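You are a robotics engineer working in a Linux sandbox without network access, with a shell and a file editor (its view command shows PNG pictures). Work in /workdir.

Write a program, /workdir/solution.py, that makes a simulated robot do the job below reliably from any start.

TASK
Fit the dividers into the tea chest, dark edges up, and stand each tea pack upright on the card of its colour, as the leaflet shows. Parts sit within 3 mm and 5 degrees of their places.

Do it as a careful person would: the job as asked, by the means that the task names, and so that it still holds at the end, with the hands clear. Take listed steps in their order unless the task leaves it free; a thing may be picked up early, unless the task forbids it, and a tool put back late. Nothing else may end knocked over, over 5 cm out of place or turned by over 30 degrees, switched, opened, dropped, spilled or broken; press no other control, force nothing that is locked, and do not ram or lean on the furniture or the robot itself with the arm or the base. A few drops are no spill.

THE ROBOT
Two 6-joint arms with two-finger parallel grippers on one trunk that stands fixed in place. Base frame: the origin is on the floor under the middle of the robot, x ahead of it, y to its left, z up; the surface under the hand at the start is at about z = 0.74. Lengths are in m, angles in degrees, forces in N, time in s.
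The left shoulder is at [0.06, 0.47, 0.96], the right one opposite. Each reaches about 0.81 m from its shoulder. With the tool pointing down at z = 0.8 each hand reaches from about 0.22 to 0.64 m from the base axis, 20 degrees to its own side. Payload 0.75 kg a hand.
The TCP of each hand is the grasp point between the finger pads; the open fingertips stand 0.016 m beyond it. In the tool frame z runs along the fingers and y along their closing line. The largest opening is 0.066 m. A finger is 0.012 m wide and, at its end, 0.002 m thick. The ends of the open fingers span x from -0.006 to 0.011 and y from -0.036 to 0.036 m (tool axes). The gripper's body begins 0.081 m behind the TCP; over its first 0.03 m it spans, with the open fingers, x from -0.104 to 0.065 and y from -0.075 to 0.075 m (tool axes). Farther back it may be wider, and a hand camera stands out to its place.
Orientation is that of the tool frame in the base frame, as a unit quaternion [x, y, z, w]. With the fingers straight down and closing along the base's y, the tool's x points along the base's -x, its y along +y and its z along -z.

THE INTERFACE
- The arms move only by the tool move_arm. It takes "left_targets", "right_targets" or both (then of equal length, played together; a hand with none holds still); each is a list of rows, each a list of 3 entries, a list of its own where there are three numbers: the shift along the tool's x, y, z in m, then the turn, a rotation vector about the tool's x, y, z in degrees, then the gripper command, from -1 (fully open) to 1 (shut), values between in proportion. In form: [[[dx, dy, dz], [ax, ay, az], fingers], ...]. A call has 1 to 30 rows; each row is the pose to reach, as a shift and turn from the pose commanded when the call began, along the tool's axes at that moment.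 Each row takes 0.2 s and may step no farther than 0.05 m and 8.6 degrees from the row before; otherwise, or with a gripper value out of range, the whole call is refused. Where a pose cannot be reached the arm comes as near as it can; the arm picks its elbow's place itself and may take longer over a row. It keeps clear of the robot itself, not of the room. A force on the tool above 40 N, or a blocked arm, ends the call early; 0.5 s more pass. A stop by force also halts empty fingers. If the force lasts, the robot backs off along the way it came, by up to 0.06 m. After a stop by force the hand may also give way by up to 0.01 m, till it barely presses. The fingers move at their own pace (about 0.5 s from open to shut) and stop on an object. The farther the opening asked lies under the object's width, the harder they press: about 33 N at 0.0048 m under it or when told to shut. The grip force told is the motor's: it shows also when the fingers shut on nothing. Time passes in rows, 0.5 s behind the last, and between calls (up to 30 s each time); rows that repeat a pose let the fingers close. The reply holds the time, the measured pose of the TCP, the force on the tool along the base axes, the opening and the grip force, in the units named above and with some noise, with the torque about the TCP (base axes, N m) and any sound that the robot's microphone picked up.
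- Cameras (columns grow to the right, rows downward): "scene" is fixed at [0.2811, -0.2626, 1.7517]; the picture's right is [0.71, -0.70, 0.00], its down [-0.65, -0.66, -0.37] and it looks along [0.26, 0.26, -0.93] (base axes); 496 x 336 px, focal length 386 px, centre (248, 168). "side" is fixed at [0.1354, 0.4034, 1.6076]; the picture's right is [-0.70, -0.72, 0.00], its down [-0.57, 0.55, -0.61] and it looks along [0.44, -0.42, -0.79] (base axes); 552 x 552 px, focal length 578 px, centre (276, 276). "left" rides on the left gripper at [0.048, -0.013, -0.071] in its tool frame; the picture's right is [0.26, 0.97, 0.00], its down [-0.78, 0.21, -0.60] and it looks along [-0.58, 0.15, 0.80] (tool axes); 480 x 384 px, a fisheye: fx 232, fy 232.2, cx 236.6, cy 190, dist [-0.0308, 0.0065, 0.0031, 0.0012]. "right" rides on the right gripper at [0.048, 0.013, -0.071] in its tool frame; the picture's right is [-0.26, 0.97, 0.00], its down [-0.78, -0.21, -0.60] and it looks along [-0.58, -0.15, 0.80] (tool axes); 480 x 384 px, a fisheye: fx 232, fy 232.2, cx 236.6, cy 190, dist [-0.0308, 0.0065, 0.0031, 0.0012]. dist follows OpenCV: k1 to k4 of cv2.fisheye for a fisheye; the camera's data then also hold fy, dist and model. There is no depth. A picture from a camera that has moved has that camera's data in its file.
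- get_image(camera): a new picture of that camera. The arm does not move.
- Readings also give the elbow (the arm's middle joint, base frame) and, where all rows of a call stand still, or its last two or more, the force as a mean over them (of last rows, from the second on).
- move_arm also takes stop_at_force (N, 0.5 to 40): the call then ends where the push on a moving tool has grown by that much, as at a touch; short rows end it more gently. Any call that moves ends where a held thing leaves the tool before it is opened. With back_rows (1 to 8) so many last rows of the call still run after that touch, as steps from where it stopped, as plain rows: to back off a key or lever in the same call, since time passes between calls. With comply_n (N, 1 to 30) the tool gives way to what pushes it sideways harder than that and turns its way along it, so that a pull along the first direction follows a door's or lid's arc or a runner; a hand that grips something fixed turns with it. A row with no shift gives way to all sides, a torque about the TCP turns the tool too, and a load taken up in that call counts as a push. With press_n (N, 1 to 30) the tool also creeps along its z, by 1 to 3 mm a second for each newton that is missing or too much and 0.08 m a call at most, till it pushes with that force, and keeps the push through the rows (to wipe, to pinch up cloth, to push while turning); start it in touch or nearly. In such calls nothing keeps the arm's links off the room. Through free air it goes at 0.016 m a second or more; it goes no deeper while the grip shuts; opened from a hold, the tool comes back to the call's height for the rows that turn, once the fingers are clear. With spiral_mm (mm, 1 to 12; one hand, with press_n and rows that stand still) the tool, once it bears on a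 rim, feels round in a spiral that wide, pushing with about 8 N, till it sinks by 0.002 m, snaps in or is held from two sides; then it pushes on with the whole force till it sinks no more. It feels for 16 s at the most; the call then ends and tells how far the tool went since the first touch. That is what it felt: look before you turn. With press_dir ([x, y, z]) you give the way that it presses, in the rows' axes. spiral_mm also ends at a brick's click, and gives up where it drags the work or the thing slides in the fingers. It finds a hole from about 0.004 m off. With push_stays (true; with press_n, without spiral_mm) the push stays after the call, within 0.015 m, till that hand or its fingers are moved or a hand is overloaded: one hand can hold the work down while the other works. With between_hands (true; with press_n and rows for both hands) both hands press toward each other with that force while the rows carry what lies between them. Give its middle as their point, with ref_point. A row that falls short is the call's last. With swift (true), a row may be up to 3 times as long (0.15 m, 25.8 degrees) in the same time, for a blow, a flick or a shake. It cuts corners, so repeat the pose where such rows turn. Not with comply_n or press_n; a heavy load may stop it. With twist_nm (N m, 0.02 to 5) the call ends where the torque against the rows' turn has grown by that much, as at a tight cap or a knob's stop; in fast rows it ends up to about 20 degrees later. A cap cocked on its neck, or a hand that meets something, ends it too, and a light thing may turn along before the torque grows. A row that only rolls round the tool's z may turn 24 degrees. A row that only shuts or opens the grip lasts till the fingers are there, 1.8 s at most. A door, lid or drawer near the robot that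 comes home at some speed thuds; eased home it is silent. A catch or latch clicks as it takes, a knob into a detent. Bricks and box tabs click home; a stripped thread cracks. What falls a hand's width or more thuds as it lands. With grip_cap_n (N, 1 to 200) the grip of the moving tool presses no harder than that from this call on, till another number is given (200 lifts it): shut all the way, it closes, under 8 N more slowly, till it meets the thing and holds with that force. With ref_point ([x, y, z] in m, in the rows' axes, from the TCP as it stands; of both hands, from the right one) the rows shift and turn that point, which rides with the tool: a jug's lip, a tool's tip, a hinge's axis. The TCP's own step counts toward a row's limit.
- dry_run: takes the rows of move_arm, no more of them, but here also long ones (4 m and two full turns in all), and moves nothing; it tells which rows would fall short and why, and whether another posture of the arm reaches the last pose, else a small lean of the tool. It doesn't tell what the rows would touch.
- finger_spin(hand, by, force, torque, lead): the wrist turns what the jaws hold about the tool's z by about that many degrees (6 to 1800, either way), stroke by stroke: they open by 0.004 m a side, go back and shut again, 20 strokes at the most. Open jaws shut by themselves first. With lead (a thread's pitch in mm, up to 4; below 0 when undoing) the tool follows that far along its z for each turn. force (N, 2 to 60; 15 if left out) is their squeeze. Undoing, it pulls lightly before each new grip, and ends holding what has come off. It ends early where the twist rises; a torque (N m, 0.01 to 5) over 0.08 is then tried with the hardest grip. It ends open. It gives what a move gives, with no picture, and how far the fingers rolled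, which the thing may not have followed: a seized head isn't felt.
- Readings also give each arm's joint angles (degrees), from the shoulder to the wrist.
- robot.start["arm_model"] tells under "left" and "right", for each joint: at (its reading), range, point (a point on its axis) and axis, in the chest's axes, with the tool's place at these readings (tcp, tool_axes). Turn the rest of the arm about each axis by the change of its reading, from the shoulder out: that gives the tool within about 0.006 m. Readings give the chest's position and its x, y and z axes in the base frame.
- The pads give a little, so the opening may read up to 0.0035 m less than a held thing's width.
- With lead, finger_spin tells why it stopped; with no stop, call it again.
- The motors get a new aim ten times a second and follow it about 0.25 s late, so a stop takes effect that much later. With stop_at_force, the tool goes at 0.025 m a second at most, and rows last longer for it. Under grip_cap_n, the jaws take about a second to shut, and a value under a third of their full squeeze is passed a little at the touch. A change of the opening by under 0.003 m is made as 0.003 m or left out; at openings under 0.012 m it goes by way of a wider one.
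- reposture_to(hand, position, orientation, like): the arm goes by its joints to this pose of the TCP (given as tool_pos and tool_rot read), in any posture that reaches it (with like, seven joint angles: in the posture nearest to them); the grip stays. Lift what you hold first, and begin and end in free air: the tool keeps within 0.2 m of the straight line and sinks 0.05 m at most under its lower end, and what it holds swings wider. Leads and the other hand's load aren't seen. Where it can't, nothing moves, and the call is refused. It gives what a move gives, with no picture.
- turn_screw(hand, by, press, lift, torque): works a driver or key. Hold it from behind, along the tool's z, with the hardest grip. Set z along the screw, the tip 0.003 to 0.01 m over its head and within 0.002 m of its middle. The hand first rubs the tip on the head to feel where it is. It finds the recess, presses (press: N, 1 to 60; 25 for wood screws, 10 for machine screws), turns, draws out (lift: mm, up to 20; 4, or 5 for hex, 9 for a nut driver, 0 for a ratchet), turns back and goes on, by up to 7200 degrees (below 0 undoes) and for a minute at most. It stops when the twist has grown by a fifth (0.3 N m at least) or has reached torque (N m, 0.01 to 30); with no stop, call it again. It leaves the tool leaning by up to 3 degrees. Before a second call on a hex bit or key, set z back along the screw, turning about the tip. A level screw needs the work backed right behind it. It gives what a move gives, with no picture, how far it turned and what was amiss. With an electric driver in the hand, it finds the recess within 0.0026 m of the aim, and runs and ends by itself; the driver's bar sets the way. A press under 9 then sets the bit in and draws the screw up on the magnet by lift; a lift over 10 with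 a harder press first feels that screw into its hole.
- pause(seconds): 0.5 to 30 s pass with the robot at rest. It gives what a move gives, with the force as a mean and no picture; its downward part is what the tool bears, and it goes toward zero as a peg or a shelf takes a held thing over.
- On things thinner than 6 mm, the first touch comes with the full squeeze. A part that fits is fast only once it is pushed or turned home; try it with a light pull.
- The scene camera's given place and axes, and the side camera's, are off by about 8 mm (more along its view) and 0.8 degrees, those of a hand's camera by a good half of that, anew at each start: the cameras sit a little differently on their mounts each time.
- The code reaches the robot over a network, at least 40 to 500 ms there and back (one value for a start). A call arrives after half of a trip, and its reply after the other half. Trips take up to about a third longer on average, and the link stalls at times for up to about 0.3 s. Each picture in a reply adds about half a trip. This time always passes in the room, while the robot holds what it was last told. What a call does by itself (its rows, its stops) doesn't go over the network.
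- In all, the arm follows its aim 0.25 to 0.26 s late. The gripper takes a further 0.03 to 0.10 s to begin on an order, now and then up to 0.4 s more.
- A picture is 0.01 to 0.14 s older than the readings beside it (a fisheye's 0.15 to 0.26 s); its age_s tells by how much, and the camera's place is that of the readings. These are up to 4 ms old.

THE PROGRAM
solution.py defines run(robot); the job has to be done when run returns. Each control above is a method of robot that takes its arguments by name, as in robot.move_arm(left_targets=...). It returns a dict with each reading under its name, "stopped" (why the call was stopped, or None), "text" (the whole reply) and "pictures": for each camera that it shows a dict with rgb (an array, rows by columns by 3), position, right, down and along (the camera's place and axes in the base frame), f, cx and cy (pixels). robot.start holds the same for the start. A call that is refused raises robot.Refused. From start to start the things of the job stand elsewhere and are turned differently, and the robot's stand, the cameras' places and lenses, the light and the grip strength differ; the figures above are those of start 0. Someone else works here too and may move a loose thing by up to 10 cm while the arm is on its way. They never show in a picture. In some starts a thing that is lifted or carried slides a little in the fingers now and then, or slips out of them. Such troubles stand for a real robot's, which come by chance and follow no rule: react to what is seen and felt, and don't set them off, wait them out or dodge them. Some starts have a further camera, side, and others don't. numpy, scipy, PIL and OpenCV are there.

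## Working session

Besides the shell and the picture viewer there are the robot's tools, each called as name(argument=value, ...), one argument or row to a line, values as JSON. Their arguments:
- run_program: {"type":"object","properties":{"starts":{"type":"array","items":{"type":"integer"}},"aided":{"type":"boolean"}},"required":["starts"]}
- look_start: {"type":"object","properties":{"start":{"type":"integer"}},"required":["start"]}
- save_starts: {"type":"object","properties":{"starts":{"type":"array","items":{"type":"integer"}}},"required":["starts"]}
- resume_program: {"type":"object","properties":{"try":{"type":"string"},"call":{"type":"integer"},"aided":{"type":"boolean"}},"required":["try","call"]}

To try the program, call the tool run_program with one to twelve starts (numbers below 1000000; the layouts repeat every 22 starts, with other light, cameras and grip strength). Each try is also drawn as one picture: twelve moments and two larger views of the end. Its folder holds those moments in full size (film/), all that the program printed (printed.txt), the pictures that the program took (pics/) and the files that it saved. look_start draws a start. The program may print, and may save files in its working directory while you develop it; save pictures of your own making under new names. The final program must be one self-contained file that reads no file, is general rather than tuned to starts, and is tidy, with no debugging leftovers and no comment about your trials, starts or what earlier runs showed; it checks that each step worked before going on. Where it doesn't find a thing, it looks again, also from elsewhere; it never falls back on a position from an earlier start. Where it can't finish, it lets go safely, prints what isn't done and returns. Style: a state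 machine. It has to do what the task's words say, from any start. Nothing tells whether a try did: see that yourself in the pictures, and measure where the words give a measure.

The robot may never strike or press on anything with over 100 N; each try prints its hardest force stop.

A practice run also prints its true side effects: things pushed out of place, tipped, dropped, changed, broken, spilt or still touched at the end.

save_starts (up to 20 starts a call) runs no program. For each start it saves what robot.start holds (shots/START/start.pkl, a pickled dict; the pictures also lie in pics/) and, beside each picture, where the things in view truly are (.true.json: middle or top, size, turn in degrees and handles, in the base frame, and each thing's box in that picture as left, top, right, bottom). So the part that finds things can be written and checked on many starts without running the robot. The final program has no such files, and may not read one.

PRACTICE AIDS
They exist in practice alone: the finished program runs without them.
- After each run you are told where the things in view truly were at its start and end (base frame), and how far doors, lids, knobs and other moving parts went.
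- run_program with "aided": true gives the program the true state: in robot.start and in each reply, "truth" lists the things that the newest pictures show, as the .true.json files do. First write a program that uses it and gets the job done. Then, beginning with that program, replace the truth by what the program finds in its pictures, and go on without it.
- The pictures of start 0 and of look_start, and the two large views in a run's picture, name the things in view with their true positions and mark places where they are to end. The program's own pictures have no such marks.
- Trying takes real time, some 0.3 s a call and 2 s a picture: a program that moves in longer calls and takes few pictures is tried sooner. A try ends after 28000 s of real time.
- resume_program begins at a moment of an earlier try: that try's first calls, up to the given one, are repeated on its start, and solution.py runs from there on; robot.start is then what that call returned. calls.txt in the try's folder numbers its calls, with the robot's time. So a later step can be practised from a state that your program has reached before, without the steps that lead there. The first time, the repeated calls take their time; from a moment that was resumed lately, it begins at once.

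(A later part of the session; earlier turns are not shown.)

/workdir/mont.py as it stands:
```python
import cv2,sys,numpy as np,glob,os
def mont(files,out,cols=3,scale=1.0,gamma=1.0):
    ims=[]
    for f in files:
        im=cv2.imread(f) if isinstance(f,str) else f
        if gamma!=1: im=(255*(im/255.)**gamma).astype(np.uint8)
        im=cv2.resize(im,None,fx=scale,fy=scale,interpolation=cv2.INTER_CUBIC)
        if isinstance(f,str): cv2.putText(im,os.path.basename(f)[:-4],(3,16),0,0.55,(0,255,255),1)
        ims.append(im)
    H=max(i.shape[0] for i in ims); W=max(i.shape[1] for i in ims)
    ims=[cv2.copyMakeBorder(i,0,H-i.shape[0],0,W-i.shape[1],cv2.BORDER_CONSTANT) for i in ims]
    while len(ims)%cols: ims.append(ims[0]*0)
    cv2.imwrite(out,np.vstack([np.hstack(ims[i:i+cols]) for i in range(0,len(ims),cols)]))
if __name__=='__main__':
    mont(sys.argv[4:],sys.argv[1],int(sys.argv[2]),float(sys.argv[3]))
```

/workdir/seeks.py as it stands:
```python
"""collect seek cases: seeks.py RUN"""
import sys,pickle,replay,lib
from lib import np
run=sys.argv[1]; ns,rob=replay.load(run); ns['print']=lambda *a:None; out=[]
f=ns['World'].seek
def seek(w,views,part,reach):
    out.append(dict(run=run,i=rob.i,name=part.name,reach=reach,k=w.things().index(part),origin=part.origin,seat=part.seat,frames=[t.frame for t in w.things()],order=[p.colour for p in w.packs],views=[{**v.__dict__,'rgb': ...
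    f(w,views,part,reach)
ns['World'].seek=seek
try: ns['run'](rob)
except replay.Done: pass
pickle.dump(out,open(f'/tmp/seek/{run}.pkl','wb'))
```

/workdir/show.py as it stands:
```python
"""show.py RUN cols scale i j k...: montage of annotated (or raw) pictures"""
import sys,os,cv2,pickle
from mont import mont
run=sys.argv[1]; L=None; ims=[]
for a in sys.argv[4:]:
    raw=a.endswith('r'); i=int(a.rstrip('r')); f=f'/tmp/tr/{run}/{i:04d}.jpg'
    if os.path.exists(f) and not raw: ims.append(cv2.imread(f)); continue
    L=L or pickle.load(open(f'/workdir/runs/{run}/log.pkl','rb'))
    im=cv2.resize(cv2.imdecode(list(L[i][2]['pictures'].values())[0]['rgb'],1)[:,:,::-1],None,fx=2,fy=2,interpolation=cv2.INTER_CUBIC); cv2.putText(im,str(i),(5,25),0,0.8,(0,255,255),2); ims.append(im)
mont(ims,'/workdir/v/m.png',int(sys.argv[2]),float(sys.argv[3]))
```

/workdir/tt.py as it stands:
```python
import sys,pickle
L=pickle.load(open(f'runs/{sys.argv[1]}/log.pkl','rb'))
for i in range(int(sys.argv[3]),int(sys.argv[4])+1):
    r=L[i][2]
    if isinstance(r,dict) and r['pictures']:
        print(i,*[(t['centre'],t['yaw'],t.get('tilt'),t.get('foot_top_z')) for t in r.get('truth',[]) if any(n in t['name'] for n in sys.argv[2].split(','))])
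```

run_program(
  starts=[0,1,2,3,4,5,6,7],
  aided=true,
)

```text
start 0: the program ran to its end; ended at 712 s after 443 calls; force stops 0; side effects: none; picture: runs/047_start0/film.png
truly, at the start (base frame, m): long divider middle [0.591, 0.281, 0.773], turned -82.0 degrees; short divider middle [0.413, 0.256, 0.773], turned -82.0 degrees; short divider middle [0.472, 0.265, 0.773], turned -82.0 degrees; short divider middle [0.531, 0.273, 0.773], turned -82.0 degrees; black tea pack middle [0.608, -0.383, 0.785], turned -82.0 degrees; blue tea pack middle [0.486, -0.233, 0.785], turned -86.0 degrees; green tea pack middle [0.699, -0.289, 0.785], turned -86.0 degrees; yellow tea pack middle [0.507, -0.396, 0.785], turned -83.0 degrees; red tea pack middle [0.587, -0.22, 0.785], turned -85.0 degrees; orange tea pack middle [0.688, -0.207, 0.785], turned -84.0 degrees; purple tea pack middle [0.497, -0.315, 0.785], turned -81.0 degrees; white tea pack middle [0.618, -0.302, 0.785], turned -94.0 degrees; divider holder middle [0.502, 0.269, 0.753], turned -82.0 degrees; divider tray middle [0.522, 0.271, 0.746], turned -82.0 degrees; tea chest middle [0.516, -0.015, 0.77], turned -83.0 degrees
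truly, at the end (base frame, m): long divider middle [0.516, -0.012, 0.774], turned -91.0 degrees; short divider middle [0.517, 0.036, 0.774], turned 0.0 degrees; short divider middle [0.516, -0.061, 0.774], turned -1.0 degrees; short divider middle [0.517, -0.013, 0.774], turned -1.0 degrees; black tea pack middle [0.557, 0.059, 0.792], turned -91.0 degrees; blue tea pack middle [0.557, 0.011, 0.792], turned -90.0 degrees; green tea pack middle [0.555, -0.037, 0.792], turned -90.0 degrees; yellow tea pack middle [0.554, -0.084, 0.792], turned -91.0 degrees; red tea pack middle [0.478, 0.06, 0.792], turned -90.0 degrees; orange tea pack middle [0.478, 0.012, 0.792], turned -90.0 degrees; purple tea pack middle [0.478, -0.035, 0.792], turned -90.0 degrees; white tea pack middle [0.476, -0.084, 0.792], turned -90.0 degrees; breakfast tray middle [0.364, 0.742, 0.749], turned -83.0 degrees; cocoa drink box middle [0.319, -0.841, 0.757], turned 9.0 degrees; raisin box middle [0.443, -0.825, 0.75], turned 5.0 degrees
jolt chest [67. 60.] -4
jolt chest [ 1. 50.] -6
jolt divider holder [17. 57.] -11
jolt blue pack [25. 92.] 18
jolt yellow pack [59. 75.] -10
pick_part: the yellow pack is not to be seen
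jolt orange pack [-35. -89.] -11
jolt chest [49.  8.] 3
jolt white pack [ 18. -93.] -7
pick_part: the white pack is not to be seen

start 1: the program ran to its end; ended at 719 s after 457 calls; force stops 0; side effects: none; picture: runs/047_start1/film.png
truly, at the start (base frame, m): long divider middle [0.628, 0.297, 0.773], turned -92.0 degrees; short divider middle [0.448, 0.303, 0.773], turned -92.0 degrees; short divider middle [0.508, 0.301, 0.773], turned -92.0 degrees; short divider middle [0.568, 0.299, 0.773], turned -92.0 degrees; black tea pack middle [0.536, -0.372, 0.785], turned -91.0 degrees; blue tea pack middle [0.439, -0.205, 0.785], turned -95.0 degrees; green tea pack middle [0.64, -0.294, 0.785], turned -95.0 degrees; yellow tea pack middle [0.434, -0.369, 0.785], turned -92.0 degrees; red tea pack middle [0.541, -0.208, 0.785], turned -94.0 degrees; orange tea pack middle [0.643, -0.212, 0.785], turned -93.0 degrees; purple tea pack middle [0.437, -0.287, 0.785], turned -90.0 degrees; white tea pack middle [0.539, -0.29, 0.785], turned -89.0 degrees; tea chest middle [0.503, 0.006, 0.77], turned -92.0 degrees; divider holder middle [0.538, 0.3, 0.753], turned -92.0 degrees; divider tray middle [0.558, 0.299, 0.746], turned -92.0 degrees; tea tray middle [0.539, -0.29, 0.746], turned -92.0 degrees
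truly, at the end (base frame, m): long divider middle [0.498, 0.002, 0.774], turned -81.0 degrees; short divider middle [0.491, 0.049, 0.774], turned 9.0 degrees; short divider middle [0.506, -0.045, 0.774], turned 9.0 degrees; short divider middle [0.499, 0.002, 0.774], turned 9.0 degrees; black tea pack middle [0.525, 0.079, 0.792], turned -81.0 degrees; blue tea pack middle [0.533, 0.032, 0.792], turned -81.0 degrees; green tea pack middle [0.542, -0.015, 0.792], turned -81.0 degrees; yellow tea pack middle [0.549, -0.062, 0.792], turned -81.0 degrees; red tea pack middle [0.449, 0.068, 0.792], turned -81.0 degrees; orange tea pack middle [0.457, 0.019, 0.792], turned -80.0 degrees; purple tea pack middle [0.464, -0.027, 0.792], turned -82.0 degrees; white tea pack middle [0.472, -0.075, 0.792], turned -81.0 degrees; cocoa drink box middle [0.177, -0.779, 0.757], turned 0.0 degrees; raisin box middle [0.302, -0.783, 0.75], turned -4.0 degrees; cheese pack middle [0.417, -0.787, 0.75], turned -1.0 degrees; breakfast tray middle [0.473, 0.777, 0.749], turned -92.0 degrees
jolt chest [ 82. -38.] -10
jolt chest [ -4. -50.] 7
jolt divider holder [ 57. -19.] -4
jolt black pack [-54.  78.] 33
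jolt green pack [ 42. -85.] -17
pick_part: the green pack is not to be seen
jolt red pack [-30. -90.] -34
jolt chest [ 42. -28.] 2
jolt purple pack [28. 91.] -33

start 2: the program ran to its end; ended at 916 s after 473 calls; force stops 0; side effects: none; picture: runs/047_start2/film.png
truly, at the start (base frame, m): long divider middle [0.647, 0.193, 0.773], turned -101.0 degrees; short divider middle [0.47, 0.227, 0.773], turned -101.0 degrees; short divider middle [0.529, 0.216, 0.773], turned -101.0 degrees; short divider middle [0.588, 0.204, 0.773], turned -101.0 degrees; black tea pack middle [0.478, -0.457, 0.785], turned -98.0 degrees; blue tea pack middle [0.404, -0.278, 0.785], turned -102.0 degrees; green tea pack middle [0.592, -0.392, 0.785], turned -102.0 degrees; yellow tea pack middle [0.377, -0.44, 0.785], turned -99.0 degrees; red tea pack middle [0.504, -0.295, 0.785], turned -101.0 degrees; orange tea pack middle [0.605, -0.311, 0.785], turned -100.0 degrees; purple tea pack middle [0.39, -0.359, 0.785], turned -97.0 degrees; white tea pack middle [0.503, -0.365, 0.785], turned 45.0 degrees; tea tray middle [0.491, -0.376, 0.746], turned -99.0 degrees; tea chest middle [0.494, -0.077, 0.77], turned -99.0 degrees; divider holder middle [0.558, 0.21, 0.753], turned -101.0 degrees
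truly, at the end (base frame, m): long divider middle [0.499, -0.054, 0.774], turned -111.0 degrees; short divider middle [0.516, -0.009, 0.774], turned -20.0 degrees; short divider middle [0.482, -0.099, 0.774], turned -21.0 degrees; short divider middle [0.499, -0.054, 0.774], turned -20.0 degrees; black tea pack middle [0.561, -0.001, 0.792], turned -110.0 degrees; blue tea pack middle [0.544, -0.045, 0.792], turned -110.0 degrees; green tea pack middle [0.526, -0.09, 0.792], turned -111.0 degrees; yellow tea pack middle [0.508, -0.134, 0.792], turned -112.0 degrees; red tea pack middle [0.487, 0.026, 0.792], turned -110.0 degrees; orange tea pack middle [0.47, -0.019, 0.792], turned -109.0 degrees; purple tea pack middle [0.453, -0.062, 0.792], turned -110.0 degrees; white tea pack middle [0.436, -0.107, 0.792], turned 69.0 degrees; raisin box middle [0.193, -0.834, 0.75], turned -11.0 degrees; cocoa drink box middle [0.07, -0.813, 0.757], turned -7.0 degrees; cheese pack middle [0.306, -0.852, 0.75], turned -8.0 degrees; tea tray middle [0.491, -0.376, 0.746], turned -99.0 degrees
jolt chest [ 73. -53.] 9
jolt divider holder [-59. -13.] 4
jolt chest [32. 38.] 4
jolt blue pack [ 35. -88.] 11
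jolt yellow pack [89. 32.] 3
pick_part: the yellow pack is not to be seen
jolt orange pack [ -9. -95.] -16
pick_part: the orange pack is not to be seen
seek_part: the orange pack was not found
seek_part: the orange pack was not found
seek_part: the orange pack was not found
jolt chest [ 2. 50.] -7
jolt white pack [  5. -95.] -28
pick_part: the white pack is not to be seen

start 3: the program ran to its end; ended at 706 s after 434 calls; force stops 0; side effects: none; picture: runs/047_start3/film.png
truly, at the start (base frame, m): long divider middle [0.55, 0.304, 0.773], turned -76.0 degrees; short divider middle [0.375, 0.26, 0.773], turned -76.0 degrees; short divider middle [0.433, 0.275, 0.773], turned -76.0 degrees; short divider middle [0.492, 0.289, 0.773], turned -76.0 degrees; black tea pack middle [0.645, -0.385, 0.785], turned -76.0 degrees; blue tea pack middle [0.51, -0.248, 0.785], turned -80.0 degrees; green tea pack middle [0.727, -0.282, 0.785], turned -80.0 degrees; yellow tea pack middle [0.546, -0.408, 0.785], turned -77.0 degrees; red tea pack middle [0.609, -0.225, 0.785], turned -79.0 degrees; orange tea pack middle [0.708, -0.202, 0.785], turned -78.0 degrees; purple tea pack middle [0.528, -0.328, 0.785], turned -75.0 degrees; white tea pack middle [0.627, -0.305, 0.785], turned -74.0 degrees; cocoa drink box middle [0.402, -0.869, 0.757], turned 15.0 degrees; raisin box middle [0.524, -0.841, 0.75], turned 11.0 degrees; divider holder middle [0.463, 0.282, 0.753], turned -76.0 degrees; divider tray middle [0.482, 0.287, 0.746], turned -76.0 degrees
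truly, at the end (base frame, m): long divider middle [0.514, -0.028, 0.774], turned -92.0 degrees; short divider middle [0.516, 0.02, 0.774], turned -2.0 degrees; short divider middle [0.512, -0.076, 0.774], turned -2.0 degrees; short divider middle [0.514, -0.029, 0.774], turned -2.0 degrees; black tea pack middle [0.555, 0.042, 0.792], turned -92.0 degrees; blue tea pack middle [0.553, -0.005, 0.792], turned -92.0 degrees; green tea pack middle [0.552, -0.054, 0.792], turned -92.0 degrees; yellow tea pack middle [0.549, -0.102, 0.792], turned -92.0 degrees; red tea pack middle [0.477, 0.044, 0.792], turned -92.0 degrees; orange tea pack middle [0.477, -0.003, 0.792], turned -91.0 degrees; purple tea pack middle [0.474, -0.051, 0.792], turned -92.0 degrees; white tea pack middle [0.471, -0.099, 0.792], turned -93.0 degrees; breakfast tray middle [0.293, 0.711, 0.749], turned -77.0 degrees; cocoa drink box middle [0.402, -0.869, 0.757], turned 15.0 degrees
jolt chest [ 78. -45.] 2
jolt chest [ -2. -50.] -1
jolt divider holder [-44. -41.] 6
jolt black pack [-81.  49.] 33
jolt green pack [-93. -18.] -8
jolt red pack [ 94. -14.] 30
pick_part: the red pack is not to be seen
jolt chest [49.  7.] 10
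jolt purple pack [58. 76.] -36

start 4: the program ran to its end; ended at 820 s after 549 calls; force stops 0; side effects: none; picture: runs/047_start4/film.png
truly, at the start (base frame, m): long divider middle [0.58, 0.294, 0.773], turned -78.0 degrees; short divider middle [0.403, 0.258, 0.773], turned -78.0 degrees; short divider middle [0.462, 0.27, 0.773], turned -78.0 degrees; short divider middle [0.521, 0.282, 0.773], turned -78.0 degrees; black tea pack middle [0.628, -0.374, 0.785], turned -80.0 degrees; blue tea pack middle [0.501, -0.229, 0.785], turned -84.0 degrees; green tea pack middle [0.715, -0.277, 0.785], turned -84.0 degrees; yellow tea pack middle [0.528, -0.391, 0.785], turned -81.0 degrees; red tea pack middle [0.601, -0.213, 0.785], turned -83.0 degrees; orange tea pack middle [0.702, -0.196, 0.785], turned -82.0 degrees; purple tea pack middle [0.514, -0.31, 0.785], turned -79.0 degrees; white tea pack middle [0.615, -0.293, 0.785], turned -78.0 degrees; divider holder middle [0.492, 0.276, 0.753], turned -78.0 degrees; tea chest middle [0.522, -0.01, 0.77], turned -81.0 degrees; divider tray middle [0.511, 0.28, 0.746], turned -78.0 degrees; cocoa drink box middle [0.357, -0.844, 0.757], turned 11.0 degrees
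truly, at the end (base frame, m): long divider middle [0.519, -0.016, 0.774], turned -87.0 degrees; short divider middle [0.516, 0.032, 0.774], turned 3.0 degrees; short divider middle [0.521, -0.064, 0.774], turned 3.0 degrees; short divider middle [0.519, -0.017, 0.774], turned 3.0 degrees; black tea pack middle [0.554, 0.057, 0.792], turned -87.0 degrees; blue tea pack middle [0.556, 0.012, 0.792], turned -87.0 degrees; green tea pack middle [0.561, -0.038, 0.792], turned -87.0 degrees; yellow tea pack middle [0.563, -0.086, 0.792], turned -87.0 degrees; red tea pack middle [0.476, 0.053, 0.792], turned -87.0 degrees; orange tea pack middle [0.478, 0.005, 0.792], turned -86.0 degrees; purple tea pack middle [0.481, -0.042, 0.792], turned -87.0 degrees; white tea pack middle [0.484, -0.089, 0.792], turned -88.0 degrees; breakfast tray middle [0.34, 0.74, 0.749], turned -81.0 degrees; cocoa drink box middle [0.357, -0.844, 0.757], turned 11.0 degrees; raisin box middle [0.48, -0.823, 0.75], turned 7.0 degrees
jolt chest [-81. -40.] -13
jolt chest [42. 26.] 0
jolt divider holder [60.  5.] 10
jolt blue pack [-89.  34.] 14
jolt chest [ 24. -44.] -7
jolt yellow pack [-71. -63.] -27
jolt orange pack [-26. -91.] -4
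fit_part: the right arm does not reach [ 0.31 -0.    0.89]
fit_part: the right arm does not reach [0.32 0.   0.9 ]
stand True [ 0.28 -0.32  0.74] 0.0 26.94655005493905
jolt white pack [81. 49.] 14
pick_part: the white pack is not to be seen

start 5: the program ran to its end; ended at 741 s after 460 calls; force stops 0; side effects: none; picture: runs/047_start5/film.png
truly, at the start (base frame, m): long divider middle [0.648, 0.236, 0.773], turned -96.0 degrees; short divider middle [0.469, 0.255, 0.773], turned -96.0 degrees; short divider middle [0.529, 0.248, 0.773], turned -96.0 degrees; short divider middle [0.588, 0.242, 0.773], turned -96.0 degrees; black tea pack middle [0.507, -0.425, 0.785], turned -95.0 degrees; blue tea pack middle [0.423, -0.251, 0.785], turned -99.0 degrees; green tea pack middle [0.617, -0.354, 0.785], turned -99.0 degrees; yellow tea pack middle [0.406, -0.414, 0.785], turned -96.0 degrees; red tea pack middle [0.525, -0.262, 0.785], turned -98.0 degrees; orange tea pack middle [0.626, -0.273, 0.785], turned -97.0 degrees; purple tea pack middle [0.414, -0.333, 0.785], turned -94.0 degrees; white tea pack middle [0.516, -0.343, 0.785], turned -93.0 degrees; tea tray middle [0.516, -0.343, 0.746], turned -96.0 degrees; tea chest middle [0.502, -0.045, 0.77], turned -96.0 degrees; divider holder middle [0.559, 0.245, 0.753], turned -96.0 degrees; divider tray middle [0.578, 0.243, 0.746], turned -96.0 degrees
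truly, at the end (base frame, m): long divider middle [0.502, -0.037, 0.774], turned -96.0 degrees; short divider middle [0.507, 0.011, 0.774], turned -6.0 degrees; short divider middle [0.497, -0.085, 0.774], turned -6.0 degrees; short divider middle [0.502, -0.037, 0.774], turned -6.0 degrees; black tea pack middle [0.549, 0.032, 0.792], turned -96.0 degrees; blue tea pack middle [0.543, -0.016, 0.792], turned -95.0 degrees; green tea pack middle [0.538, -0.064, 0.792], turned -96.0 degrees; yellow tea pack middle [0.532, -0.113, 0.792], turned -97.0 degrees; red tea pack middle [0.471, 0.039, 0.792], turned -95.0 degrees; orange tea pack middle [0.467, -0.008, 0.792], turned -95.0 degrees; purple tea pack middle [0.46, -0.056, 0.792], turned -96.0 degrees; white tea pack middle [0.455, -0.104, 0.792], turned -96.0 degrees; raisin box middle [0.244, -0.817, 0.75], turned -8.0 degrees; cocoa drink box middle [0.12, -0.804, 0.757], turned -4.0 degrees; cheese pack middle [0.358, -0.829, 0.75], turned -5.0 degrees; breakfast tray middle [0.529, 0.726, 0.749], turned -96.0 degrees
jolt chest [-90.   3.] -13
jolt chest [ 32. -38.] 0
jolt divider holder [-25.  55.] 8
jolt blue pack [74. 59.] 15
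jolt yellow pack [ 11. -94.] -36
pick_part: the yellow pack is not to be seen
jolt orange pack [40. 86.] 29
pick_part: the orange pack is not to be seen
jolt chest [ 5. 50.] 4
jolt white pack [80. 50.] -20

start 6: the program ran to its end; ended at 763 s after 476 calls; force stops 0; side effects: none; picture: runs/047_start6/film.png
truly, at the start (base frame, m): long divider middle [0.647, 0.24, 0.773], turned -95.0 degrees; short divider middle [0.467, 0.256, 0.773], turned -95.0 degrees; short divider middle [0.527, 0.25, 0.773], turned -95.0 degrees; short divider middle [0.587, 0.245, 0.773], turned -95.0 degrees; black tea pack middle [0.517, -0.423, 0.785], turned -94.0 degrees; blue tea pack middle [0.43, -0.251, 0.785], turned -98.0 degrees; green tea pack middle [0.626, -0.351, 0.785], turned -98.0 degrees; yellow tea pack middle [0.416, -0.414, 0.785], turned -95.0 degrees; red tea pack middle [0.532, -0.26, 0.785], turned -97.0 degrees; orange tea pack middle [0.633, -0.269, 0.785], turned -96.0 degrees; purple tea pack middle [0.423, -0.333, 0.785], turned -93.0 degrees; white tea pack middle [0.525, -0.342, 0.785], turned -92.0 degrees; tea chest middle [0.506, -0.044, 0.77], turned -95.0 degrees; divider holder middle [0.557, 0.248, 0.753], turned -95.0 degrees; tea tray middle [0.525, -0.342, 0.746], turned -95.0 degrees; divider tray middle [0.577, 0.246, 0.746], turned -95.0 degrees
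truly, at the end (base frame, m): long divider middle [0.508, -0.036, 0.774], turned -97.0 degrees; short divider middle [0.515, 0.012, 0.774], turned -7.0 degrees; short divider middle [0.502, -0.083, 0.774], turned -7.0 degrees; short divider middle [0.509, -0.036, 0.774], turned -7.0 degrees; black tea pack middle [0.557, 0.03, 0.792], turned -97.0 degrees; blue tea pack middle [0.55, -0.017, 0.792], turned -97.0 degrees; green tea pack middle [0.544, -0.065, 0.792], turned -97.0 degrees; yellow tea pack middle [0.539, -0.112, 0.792], turned -98.0 degrees; red tea pack middle [0.48, 0.041, 0.792], turned -97.0 degrees; orange tea pack middle [0.474, -0.007, 0.792], turned -96.0 degrees; purple tea pack middle [0.466, -0.055, 0.792], turned -99.0 degrees; white tea pack middle [0.461, -0.102, 0.792], turned -98.0 degrees; cocoa drink box middle [0.136, -0.809, 0.757], turned -3.0 degrees; raisin box middle [0.261, -0.82, 0.75], turned -7.0 degrees; cheese pack middle [0.375, -0.83, 0.75], turned -4.0 degrees; breakfast tray middle [0.52, 0.728, 0.749], turned -95.0 degrees
jolt chest [-89.  12.] 9
jolt divider holder [-58. -14.] 3
jolt chest [26. 43.] -6
jolt blue pack [-92.  25.] -30
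pick_part: the blue pack is not to be seen
jolt yellow pack [23. 92.] 0
jolt orange pack [78. 54.] 32
pick_part: the orange pack is not to be seen
jolt chest [ -7. -49.] -2
jolt white pack [  4. -95.] 30

start 7: the program ran to its end; ended at 752 s after 412 calls; force stops 0; side effects: none; picture: runs/047_start7/film.png
truly, at the start (base frame, m): long divider middle [0.696, 0.295, 0.773], turned -100.0 degrees; short divider middle [0.518, 0.327, 0.773], turned -100.0 degrees; short divider middle [0.578, 0.317, 0.773], turned -100.0 degrees; short divider middle [0.637, 0.306, 0.773], turned -100.0 degrees; black tea pack middle [0.507, -0.354, 0.785], turned -99.0 degrees; blue tea pack middle [0.436, -0.174, 0.785], turned -103.0 degrees; green tea pack middle [0.622, -0.291, 0.785], turned -103.0 degrees; yellow tea pack middle [0.407, -0.335, 0.785], turned -100.0 degrees; red tea pack middle [0.537, -0.192, 0.785], turned -102.0 degrees; orange tea pack middle [0.637, -0.21, 0.785], turned -101.0 degrees; purple tea pack middle [0.422, -0.255, 0.785], turned -98.0 degrees; white tea pack middle [0.496, -0.276, 0.785], turned 18.0 degrees; tea chest middle [0.53, 0.025, 0.77], turned -100.0 degrees; divider holder middle [0.607, 0.311, 0.753], turned -100.0 degrees; divider tray middle [0.627, 0.308, 0.746], turned -100.0 degrees
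truly, at the end (base frame, m): long divider middle [0.524, 0.025, 0.774], turned 98.0 degrees; short divider middle [0.517, 0.072, 0.774], turned 8.0 degrees; short divider middle [0.531, -0.023, 0.774], turned 8.0 degrees; short divider middle [0.524, 0.025, 0.774], turned 8.0 degrees; black tea pack middle [0.552, 0.101, 0.792], turned 98.0 degrees; blue tea pack middle [0.559, 0.055, 0.792], turned -82.0 degrees; green tea pack middle [0.566, 0.007, 0.792], turned -82.0 degrees; yellow tea pack middle [0.572, -0.041, 0.792], turned -82.0 degrees; red tea pack middle [0.537, -0.192, 0.785], turned -102.0 degrees; orange tea pack middle [0.476, 0.09, 0.792], turned -83.0 degrees; purple tea pack middle [0.422, -0.255, 0.785], turned -98.0 degrees; white tea pack middle [0.496, -0.276, 0.785], turned 18.0 degrees; raisin box middle [0.217, -0.726, 0.75], turned -12.0 degrees; cocoa drink box middle [0.094, -0.704, 0.757], turned -8.0 degrees; cheese pack middle [0.33, -0.746, 0.75], turned -9.0 degrees
jolt chest [ 44. -79.] -12
jolt divider holder [60.  5.] -11
jolt chest [47. 17.] 3
jolt black pack [-52. -79.] -17
jolt green pack [-10. -95.] -4
jolt red pack [ 88. -35.] -6
jolt chest [ 49. -11.] -7
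pick_part: the orange pack is not to be seen
seek_part: the orange pack was not found
seek_part: the orange pack was not found
seek_part: the orange pack was not found
seek_part: the orange pack was not found
Not done: the orange pack is not in its place.
Not done: the purple pack is not in its place.
Not done: the white pack is not in its place.
```

```bash
cd /workdir && head -1 /tmp/seek_b.txt; grep "^X" /tmp/seek_b.txt; (OMP_NUM_THREADS=1 python3 seeks.py 047_start2 &  OMP_NUM_THREADS=1 python3 trace.py 047_start4; wait); awk '/jolt orange pack/{f=1} f{print; n++} n>90{exit}' runs/047_start4/trace.txt | grep -v "fit orange" | cut -c1-170
```

```text
/workdir/runs/047_start4/trace.txt
 321 PRINT jolt orange pack [-26. -91.] -4
 321 STATE pick_part orange pack t=493
 322    move r [ 679. -284.  897.] err [-0.1 -4.9  4.5] [ 0.  -0.2 -0.5] w=54.9 F=[-2.0, -0.7, -0.6]
 324    move r [ 706. -193.  895.] err [-1.2  1.7  6.6] [-0.  -0.4  0.4] w=54.9 F=[0.1, 0.5, 0.9]
 326    move r [ 706. -194.  852.] err [-1.6 -1.8 -0.5] [-0.3  0.3  0. ] w=54.9 F=[-1.2, 0.6, 1.0]
 327    move r [ 706. -194.  852.] err [-0.   0.5  0.1] [ 0.  -0.  -0.1] w=54.9 F=[-4.5, -2.7, 1.0]
 329    move r [ 705. -194.  814.] err [ 1.  -0.1  1.9] [-0.1 -0.2  0.1] w=54.9 F=[1.2, -0.2, 0.7]
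 330    move r [ 705. -194.  814.] err [0.1 0.5 1. ] [ 0.2 -0.  -0. ] w=54.9 F=[1.9, 1.0, 0.1]
 332    grip (0.0, 10) w=33.9
 333    move r [ 705. -194.  925.] err [-0.5  0.6 -4.2] [-0.1  0.4  0.1] w=33.9 F=[-0.9, 0.5, -1.2]
 333 STATE fit_part orange pack t=511
 333   > run
 334    move r [289.  -9. 917.] err [-1.2  0.  -0.2] [0.3 0.3 0.1] w=33.9 F=[-0.2, -2.2, 0.9]  at [-9.5 -7.5 95.9] [0.31 0.28 0.06]
 335    SLID orange pack [82.2  0.4 40.9] [ -1.04 -83.63   1.23]
 335       fit chest q=0.88 n=122 d= [-1.6  0.3 -1.1] [0.03 0.08 0.13]
 335       fit chest q=0.88 n=122 d= [-1.6  0.1 -1.5] [-0.02  0.17  0.19]
 335    SEEN  [ 74.4  -7.4 137.1] [ -0.69 -83.42   0.86]
 336    move r [295. -30. 926.] err [ 1.2 -0.5 -0.8] [ 0.2 -0.9 -0.3] w=33.9 F=[-3.7, -4.7, -1.2]  at [-17.7 -28.9  94.9] [ 0.14 -0.88 -0.32]
 336   > enter
 336 PRINT fit_part: the right arm does not reach [ 0.31 -0.    0.89]
 336 STATE back_off orange pack t=523
 337    FEEL r [296. -31. 925.] err [ 1.2 -0.2 -0.9] [-0.1 -0.4 -0.1] w=33.9 F=[0.3, -0.7, -0.7]  at [-16.  -29.4  93.8] [-0.02 -1.24 -0.38]
 338    move r [297. -31. 925.] err [ 0.3  0.5 -0.2] [ 0.1 -0.1 -0. ] w=33.9 F=[1.2, -0.1, -0.4]  at [-15.5 -28.8  93.6] [ 0.08 -1.39 -0.43]
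 338 STATE get_bearings orange pack t=525
 338 STATE fit_part orange pack t=525
 338   > run
 339    move r [295. -30. 926.] err [ 1.8 -0.1  2.8] [ 0.3 -0.6  0. ] w=33.9 F=[-3.6, -4.1, -1.1]  at [-17.6 -28.4  98.5] [ 0.28 -0.63  0.05]
 340    SLID orange pack [ -7.2   1.3 -12.3] [ 0.5   1.36 -1.44]
 340       fit chest q=0.51 n=67 d= [2.7 1.2 0.3] [-0.   -0.04 -0.1 ]
 340       fit chest q=0.48 n=67 d= [2.6 2.2 1.6] [ 0.01 -0.04 -0.45]
 340    SEEN  [-27.4 -28.6  85.8] [ 0.69  0.8  -1.32]
 340   > enter
 340 PRINT fit_part: the right arm does not reach [0.32 0.   0.9 ]
 340 STATE back_off orange pack t=527
 341    FEEL r [296. -30. 929.] err [0.6 0.4 1.4] [ 0.3 -0.3  0.1] w=33.9 F=[-2.3, -3.3, -0.8]  at [-26.3 -27.8  87.1] [ 0.93  0.51 -1.2 ]
 342    move r [297. -30. 930.] err [1.6 0.8 0.9] [ 0.2 -0.6 -0.1] w=33.9 F=[0.4, 0.8, -0.8]  at [-23.7 -26.8  87.7] [ 1.13 -0.11 -1.26]
 342 STATE get_bearings orange pack t=529
 342 STATE stand_pack_up orange pack t=529
 343 PRINT stand True [ 0.28 -0.32  0.74] 0.0 26.94655005493905
```

```bash
cd /workdir && grep "^ 335 " runs/047_start4/trace.txt | cut -c1-110; python3 show.py 047_start4 3 0.6 335r 335 340
```

```text
 335       fit orange pack q=0.25 n=97 d= [ 0.2 -0.3 -0.6] [-0.11 -0.13  0.22]
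 335       fit orange pack q=0.27 n=82 d= [-4.3 -0.3 -1. ] [-0.08  1.89 -0.17]
 335       fit orange pack q=0.30 n=89 d= [ 3.5 -1.   2.1] [-0.65 -4.07  0.27]
 335       fit orange pack q=0.32 n=89 d= [ 3.5 -1.   8. ] [-0.64 -4.02  0.29]
 335       fit orange pack q=0.33 n=102 d= [ 4.5 -0.1 -4.2] [-0.12 -2.49  0.16]
 335       fit orange pack q=0.29 n=99 d= [ 4.5 -0.3  0.8] [-0.37 -5.89  0.07]
 335       fit orange pack q=0.26 n=103 d= [ 5.2 -0.4  6.5] [-0.43 -6.75 -0.01]
 335       fit orange pack q=0.31 n=95 d= [-9.4 -1.1 -0.4] [-0.58  4.35 -0.05]
 335       fit orange pack q=0.32 n=101 d= [ 0.3 -0.   1.5] [-0.06 -3.46  0.1 ]
 335       fit orange pack q=0.35 n=106 d= [ 3.5 -0.7  6.4] [-0.49 -6.8   0.27]
 335       fit orange pack q=0.68 n=116 d= [ 17.4  -1.  -15.3] [ -0.33 -11.64   1.53]
 335       fit orange pack q=0.61 n=59 d= [ 11.8  -0.5 -22. ] [ 0.17 -5.76  0.91]
 335       fit orange pack q=0.65 n=61 d= [ 21.9  -0.3 -22.1] [  0.16 -12.44   0.72]
 335       fit orange pack q=0.21 n=58 d= [  6.   -0.5 -13. ] [ 0.51 -3.26  0.82]
 335       fit orange pack q=0.35 n=126 d= [-7.1 -0.1 -5.4] [-0.04  4.74  0.11]
 335       fit orange pack q=0.30 n=103 d= [-5.9 -0.  -2.9] [-0.    6.23  0.03]
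 335       fit orange pack q=0.33 n=102 d= [ 4.5 -0.1 -4.2] [-0.12 -2.49  0.16]
 335       fit orange pack q=0.32 n=87 d= [ 4.5  0.2 -2.9] [ 0.09 -7.04 -0.45]
 335       fit orange pack q=0.24 n=50 d= [  6.6  -0.3 -10.4] [-0.27 -2.51  0.02]
 335       fit orange pack q=0.23 n=56 d= [10.4 -0.3  1.4] [-0.15 -6.54  0.16]
 335       fit orange pack q=0.34 n=63 d= [ 2.3 -0.3  0.4] [-0.19  4.26  0.12]
 335       fit orange pack q=0.35 n=124 d= [ 4.9 -0.6 -0.5] [-0.3   0.76  0.37]
 335       fit orange pack q=0.34 n=111 d= [-0.3 -1.2  2.9] [-0.63  3.37  0.04]
 335    SLID orange pack [82.2  0.4 40.9] [ -1.04 -83.63   1.23]
 335       fit chest q=0.88 n=122 d= [-1.6  0.3 -1.1] [0.03 0.08 0.13]
 335       fit chest q=0.88 n=122 d= [-1.6  0.1 -1.5] [-0.02  0.17  0.19]
 335    SEEN  [ 74.4  -7.4 137.1] [ -0.69 -83.42   0.86]
```

View /workdir/v/m.png

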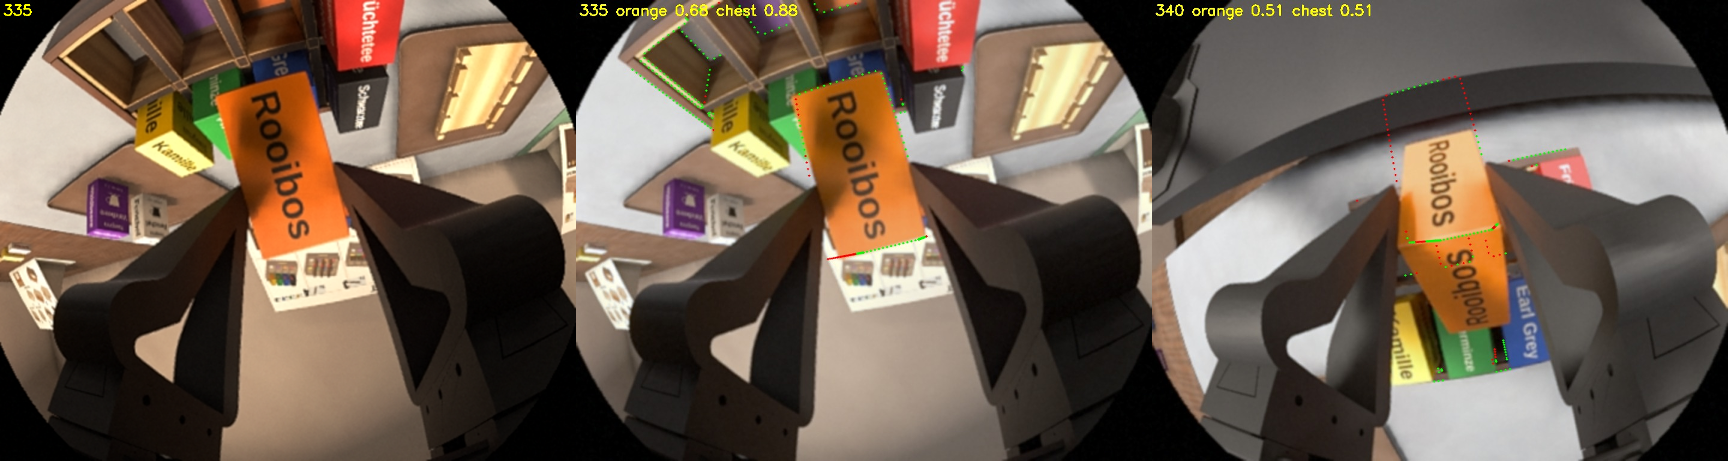

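```bash
cd /workdir && python3 tt.py 047_start4 "orange tea" 325 365; awk '/^ 343 PRINT/{f=1} f{print; n++} n>40{exit}' runs/047_start4/trace.txt | cut -c1-150; grep -h SLID runs/0[34]*/trace.txt | awk '{$1="";print}' | grep pack | head -40
```

```text
325 ([0.702, -0.196, 0.785], -82.0, 0, [0.744, 0.826])
328 ([0.702, -0.196, 0.785], -82.0, 0, [0.744, 0.826])
331 ([0.702, -0.196, 0.785], -82.0, 0, [0.744, 0.826])
335 ([0.327, -0.013, 0.883], -93.0, 65, [0.835, 0.93])
340 ([0.301, -0.033, 0.881], -89.0, 39, [0.829, 0.933])
343 ([0.304, -0.031, 0.883], -89.0, 39, [0.831, 0.936])
353 ([0.273, -0.326, 0.772], -90.0, 90, [0.74, 0.805])
355 ([0.273, -0.326, 0.772], -90.0, 90, [0.74, 0.805])
357 ([0.273, -0.326, 0.772], -90.0, 90, [0.74, 0.805])
362 ([0.273, -0.326, 0.772], -90.0, 90, [0.74, 0.805])
 343 PRINT stand True [ 0.28 -0.32  0.74] 0.0 26.94655005493905
 344    move r [ 307. -323.  890.] err [4.3 1.1 2.4] [ 0.1 -0.9 -0.1] w=33.9 F=[0.5, 0.5, 0.5]  at [ -20.9 -317.9   48.2] [-0.04 -1.39 -2.45]
 345    move r [ 307. -323.  855.] err [2.6 0.2 0.1] [-0.1 -0.5 -0. ] w=33.9 F=[0.0, -0.2, 1.2]  at [ -23.  -319.2   11.2] [-0.26 -0.95 -2.43]
 346    move r [ 307. -323.  855.] err [ 1.7  0.3 -0.3] [-0.1 -0.3  0.1] w=33.9 F=[1.1, 1.6, -0.2]  at [ -24.2 -319.    10.8] [-0.22 -0.74 -2.32]
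 347    move r [ 307. -323.  855.] err [2.2 0.2 2. ] [ 0.1 -0.5  0. ] w=33.9 F=[2.3, 1.6, -2.2]  at [ -23.4 -319.    13. ] [-0.1  -0.96 -2.35]
 348    move r [ 307. -323.  855.] err [-1.4 -0.4 -1.1] [-0.  -0.  -0.1] w=33.9 F=[0.7, 0.2, 0.9]  at [ -27.7 -319.4   10.1] [-0.15 -0.49 -2.48]
 349    FEEL r [ 307. -323.  840.] err [ 0.6 -0.6  0.5] [-0.1 -0.2 -0. ] w=33.9 F=[-1.7, -1.0, 4.6]  at [ -25.2 -320.1   -3.3] [-0.3  -0.73 -2.4 ]
 350    grip (45.9,) w=45.9
 351    move r [ 307. -323.  898.] err [2.5 0.5 1.9] [ 0.3 -1.   0.3] w=45.9 F=[-0.4, 0.2, -1.3]
 351 STATE pick_part orange pack t=546
 352    move r [ 284. -321.  898.] err [2.7 0.7 3. ] [ 0.3 -0.5 -0.1] w=53.8 F=[1.6, 1.7, 0.4]
 353       fit orange pack q=0.37 n=153 d= [-0.3 -1.7 -0.2] [0.72 0.04 0.05]
 353       fit orange pack q=0.63 n=140 d= [-16.2  -2.2  -2. ] [ 0.48 -0.32  0.54]
 353       fit orange pack q=0.21 n=98 d= [29.2  0.3  0.5] [ 0.03 -0.1   0.59]
 354    move r [ 267. -324.  895.] err [1.8 1.  2.8] [ 0.3 -0.5 -0.1] w=53.8 F=[2.2, 2.4, -0.2]
 355       fit orange pack q=0.65 n=153 d= [-0.3 -0.1  1.8] [ 0.9   0.54 -0.36]
 355       fit orange pack q=0.65 n=153 d= [-0.4 -0.   1.8] [ 0.95  0.68 -0.35]
 355       fit orange pack q=0.65 n=153 d= [-1.9 -1.5  1.8] [ 0.95  0.68 -0.35]
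 356    move r [ 268. -324.  856.] err [-0.8 -1.3  0.1] [ 0.1  0.  -0.4] w=53.8 F=[0.9, -0.1, 1.2]
 357       fit orange pack q=0.66 n=153 d= [ 0.5 -0.5 -4.3] [ 0.98  0.26 -0.38]
 357       fit orange pack q=0.65 n=153 d= [ 0.4 -0.4 -4.3] [ 1.06  0.31 -0.33]
 357       fit orange pack q=0.65 n=153 d= [ 8.   1.1 -4.3] [ 1.03  0.3  -0.37]
 358    move r [ 268. -325.  850.] err [-1.  -0.6 -0.3] [-0.1  0.4 -0.4] w=53.8 F=[0.5, -1.4, 1.4]
 359    move r [ 268. -325.  813.] err [ 1.1  1.6 -0.7] [-0.1  0.2 -0.1] w=53.8 F=[1.7, 0.0, 1.5]
 360    move r [ 268. -325.  813.] err [2.2 2.1 2.8] [ 0.6 -0.8 -0. ] w=53.8 F=[1.0, 1.3, -2.2]
 361    move r [ 268. -325.  813.] err [-0.1  0.  -0. ] [-0.  -0.1  0. ] w=53.8 F=[-0.6, -0.3, 0.9]
 362       fit orange pack q=0.53 n=147 d= [-0.2 -0.7 -6.4] [ 1.19  0.37 -0.16]
 362       fit orange pack q=0.56 n=146 d= [-0.2 -0.5 -5.9] [1.38 0.48 0.07]
 362       fit orange pack q=0.48 n=147 d= [12.6  1.8 -0.8] [0.2  0.17 2.85]
 363    grip (0.0, 10) w=33.9
 364    move r [ 269. -326.  923.] err [-0.6  0.2  3.1] [ 0.4 -0.3  0.1] w=33.9 F=[0.5, -0.6, -2.0]  at [ -42.8 -321.7  103.2] [ 1.62 -0.33 -2.4 ]
 364 STATE fit_part orange pack t=564
 364   > run
 365    move r [290.  -8. 919.] err [ -2.7  -5.2 -12.4] [-1.6  0.8 -0. ] w=33.9 F=[-0.6, -2.6, -0.1]  at [-11.9 -15.1  83.7] [-1.52  0.87 -0.05]
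 366       fit orange pack q=0.52 n=130 d= [ 0.1 -0.3  0.4] [-0.15 -0.43 -0.09]
 366       fit orange pack q=0.72 n=132 d= [  5.7  -0.2 -14.9] [-0.12 -1.39  0.22]
 366       fit orange pack q=0.74 n=132 d= [ 5.7 -0.2 -9.2] [-0.14 -1.32  0.21]
 366       fit orange pack q=0.74 n=132 d= [ 5.7 -0.2 -3.2] [-0.13 -1.34  0.2 ]
 366       fit orange pack q=0.74 n=132 d= [  0.7  -0.2 -15.2] [-0.14 -1.34  0.22]
 366       fit orange pack q=0.75 n=132 d= [ 0.7 -0.2 -9.3] [-0.14 -1.32  0.18]
 366       fit orange pack q=0.77 n=133 d= [ 0.7 -0.2 -3.4] [-0.15 -1.31  0.18]
 SLID green pack [ 4.7 -1.5 -24.4] [ 0.28 -3.82 -0.07]
 SLID black pack [ 2.7 2.2 -4.5] [-0.04 -2.57 0.28]
 SLID yellow pack [ 0.7 0. -3.6] [ 0.05 -0.7 -0. ]
 SLID white pack [ 0.6 1.5 -4.7] [ 0.05 0.66 -0.45]
 SLID black pack [ 3.9 1.1 -0.6] [ 0.48 -2.53 0.3 ]
 SLID yellow pack [ 0.4 0.8 -5.6] [ 0.21 0.52 -0.65]
 SLID red pack [ 0.4 0.6 -5.2] [-0.16 -0.3 -0.11]
 SLID purple pack [ 0.3 -0.9 -3.5] [ 0.26 0.12 -0.23]
 SLID blue pack [ 0. -0. -3.5] [ 0.09 0.17 -0.02]
 SLID white pack [ 1.5 -2.3 -7.7] [-1.61 -1.31 0.39]
 SLID white pack [ 0.5 -0.6 -5.1] [-0.39 -0.8 -0.2 ]
 SLID black pack [ 2.1 0.4 -11.2] [ 0.06 -1.56 -0.39]
 SLID blue pack [ 0.5 -0.3 -5.1] [-0.28 -0.48 0. ]
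 SLID yellow pack [ 0.4 0.7 -3.6] [-0.02 -0.09 -0.37]
 SLID red pack [ 0.8 0.5 -5.2] [-0.14 -0.4 0.29]
 SLID green pack [ 5.6 -0.3 -17.5] [-0.19 -6.17 0.16]
 SLID orange pack [ 2.5 -0.3 -3.1] [-0.01 -1.83 0.05]
 SLID black pack [ 2.5 -1.4 -5.5] [-0.14 -1.9 0.41]
 SLID purple pack [ 0.9 0.5 -7.9] [ 0.13 -0.57 -0.04]
 SLID black pack [ 0.4 -0.1 -6.1] [-0.12 -0.4 -0.24]
 SLID white pack [-1.1 -0.7 -5.7] [-0.64 1.31 -0. ]
 SLID black pack [ 1.4 0.2 -8.2] [-0.02 -2.36 0.1 ]
 SLID green pack [ 3.8 1. -6.7] [ 0.03 -3.53 -0.33]
 SLID black pack [ 1.9 0.2 -7.3] [ 0.14 -1.82 -0.17]
 SLID purple pack [-0.7 -2.7 -4.4] [-0. 0.64 -0.05]
 SLID white pack [ 0. -1.7 -15.6] [-0.1 0.01 -0.04]
 SLID blue pack [ -0.1 -0.2 -23.4] [0.36 0.37 0.17]
 SLID green pack [-0.2 -0.9 -6.2] [-0.33 0.13 -0. ]
 SLID black pack [ 1.4 1.2 -4.5] [ 0.05 -1.24 -0.18]
 SLID yellow pack [ 0.9 -0.8 -5.8] [-0.25 -0.93 -0.38]
 SLID blue pack [ 0.3 0.3 -6.3] [0.17 0.21 0.18]
 SLID orange pack [ 2.4 -1.2 -4.8] [ 0.23 -2.11 -0.4 ]
 SLID blue pack [ 0.3 0. -6.3] [ 0.01 -0.17 0.11]
 SLID orange pack [ 3.6 -0.9 -7.1] [-0.5 -3.59 -0.55]
 SLID blue pack [ 1.5 -0.2 -5.7] [-0.16 -1.44 -0.14]
 SLID green pack [ 2.2 1. -16.1] [ 0.26 -0.54 -0.37]
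 SLID yellow pack [ 1.8 0.5 -20. ] [-0.17 0.83 -0.19]
 SLID purple pack [ -1.3 -3.6 -16.6] [-0.62 1.68 -0.63]
 SLID green pack [ 3.4 -0.8 -6.6] [-0.36 -3.11 -0.43]
 SLID red pack [ 0.1 -0.4 -4.9] [-0.44 -0.75 0.02]
```

```bash
cd /workdir && python3 tt.py 047_start4 "orange tea" 365 440 | cut -c1-80; awk '/^ 364 STATE fit_part/{f=1} f{print; n++} /STATE pick_part purple/{exit}' runs/047_start4/trace.txt | grep "STATE\|SEEN\|CHECK\|PRINT" | cut -c1-120; head -1 /tmp/seek_b.txt; grep "^X" /tmp/seek_b.txt
```

```text
366 ([0.29, -0.017, 0.868], -88.0, 90, [0.835, 0.902])
371 ([0.305, -0.001, 0.859], -88.0, 102, [0.818, 0.899])
377 ([0.301, 0.001, 0.846], -88.0, 123, [0.796, 0.896])
382 ([0.31, 0.0, 0.863], -88.0, 121, [0.814, 0.912])
388 ([0.307, -0.002, 0.851], -88.0, 125, [0.801, 0.901])
390 ([0.304, 0.001, 0.834], -89.0, 152, [0.783, 0.886])
395 ([0.305, 0.001, 0.831], -88.0, 161, [0.782, 0.881])
400 ([0.289, -0.001, 0.792], -88.0, 180, [0.751, 0.833])
402 ([0.289, -0.001, 0.792], -88.0, 180, [0.751, 0.833])
404 ([0.289, -0.001, 0.792], -88.0, 180, [0.751, 0.833])
406 ([0.289, -0.001, 0.792], -88.0, 180, [0.751, 0.833])
409 ([0.294, -0.005, 0.798], -89.0, 177, [0.755, 0.841])
417 ([0.291, -0.003, 0.792], -88.0, 180, [0.751, 0.833])
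419 ([0.291, -0.003, 0.792], -88.0, 180, [0.751, 0.833])
423 ([0.291, -0.003, 0.792], -88.0, 180, [0.751, 0.833])
426 ([0.291, -0.003, 0.792], -88.0, 180, [0.751, 0.833])
430 ([0.291, -0.003, 0.792], -88.0, 180, [0.751, 0.833])
433 ([0.291, -0.003, 0.792], -88.0, 180, [0.751, 0.833])
439 ([0.291, -0.003, 0.792], -88.0, 180, [0.751, 0.833])
 364 STATE fit_part orange pack t=564
 366    SEEN  [-10.2 -16.6  67.5] [-2.14 -0.35  0.31]
 371    SEEN  [16.5  1.7 56.8] [  0.42 -12.72  -0.22]
 377    SEEN  [-5.   2.9 38.6] [ 0.19 -3.77  0.76]
 382    SEEN  [-4.   1.3 46.7] [-0.14  2.71 -0.05]
 388    SEEN  [-1.7  0.1 32.2] [ 0.09 -1.05 -0.23]
 390    SEEN  [-7.4  2.2  7.9] [-0.35 -0.99 -0.03]
 395    SEEN  [ -9.2   2.1 -17.8] [-0.01  0.99  0.3 ]
 398 STATE check_part orange pack t=608
 400    CHECK orange pack 2.9 [-2.5  1.2  0.1] [-0.12 -0.15 -0.04]
 400 STATE adjust_part orange pack t=610
 409    SEEN  [ 1.8 -2.4  4.8] [ 0.74  2.17 -0.68]
 415 STATE check_part orange pack t=626
 417    CHECK orange pack 1.0 [-0.9 -0.3  0.1] [-0.09 -0.15  0.43]
 417 STATE fit_packs orange pack t=628
 417 STATE pick_part purple pack t=628
140 good of 150
X  024-30:91 long divider 0.70 err 9 tilt 2/0 long d 55s
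X  024-7:463 orange pack LOST 0.33 26s
X  024-7:472 orange pack LOST 0.32 27s
X  024-7:481 orange pack LOST 0.32 30s
X  024-7:490 orange pack LOST 0.56 35s
X  024-8:325 blue pack 0.67 err 15 tilt 41/45 blue t 36s
X  035-70:99 long divider LOST 0.56 58s
X  046-0:362 orange pack 0.68 err 10 tilt 43/46 orange 42s
X  046-0:443 orange pack LOST 0.54 43s
X  046-2:440 purple pack 0.62 err 9 tilt 114/25 purple 39s
```

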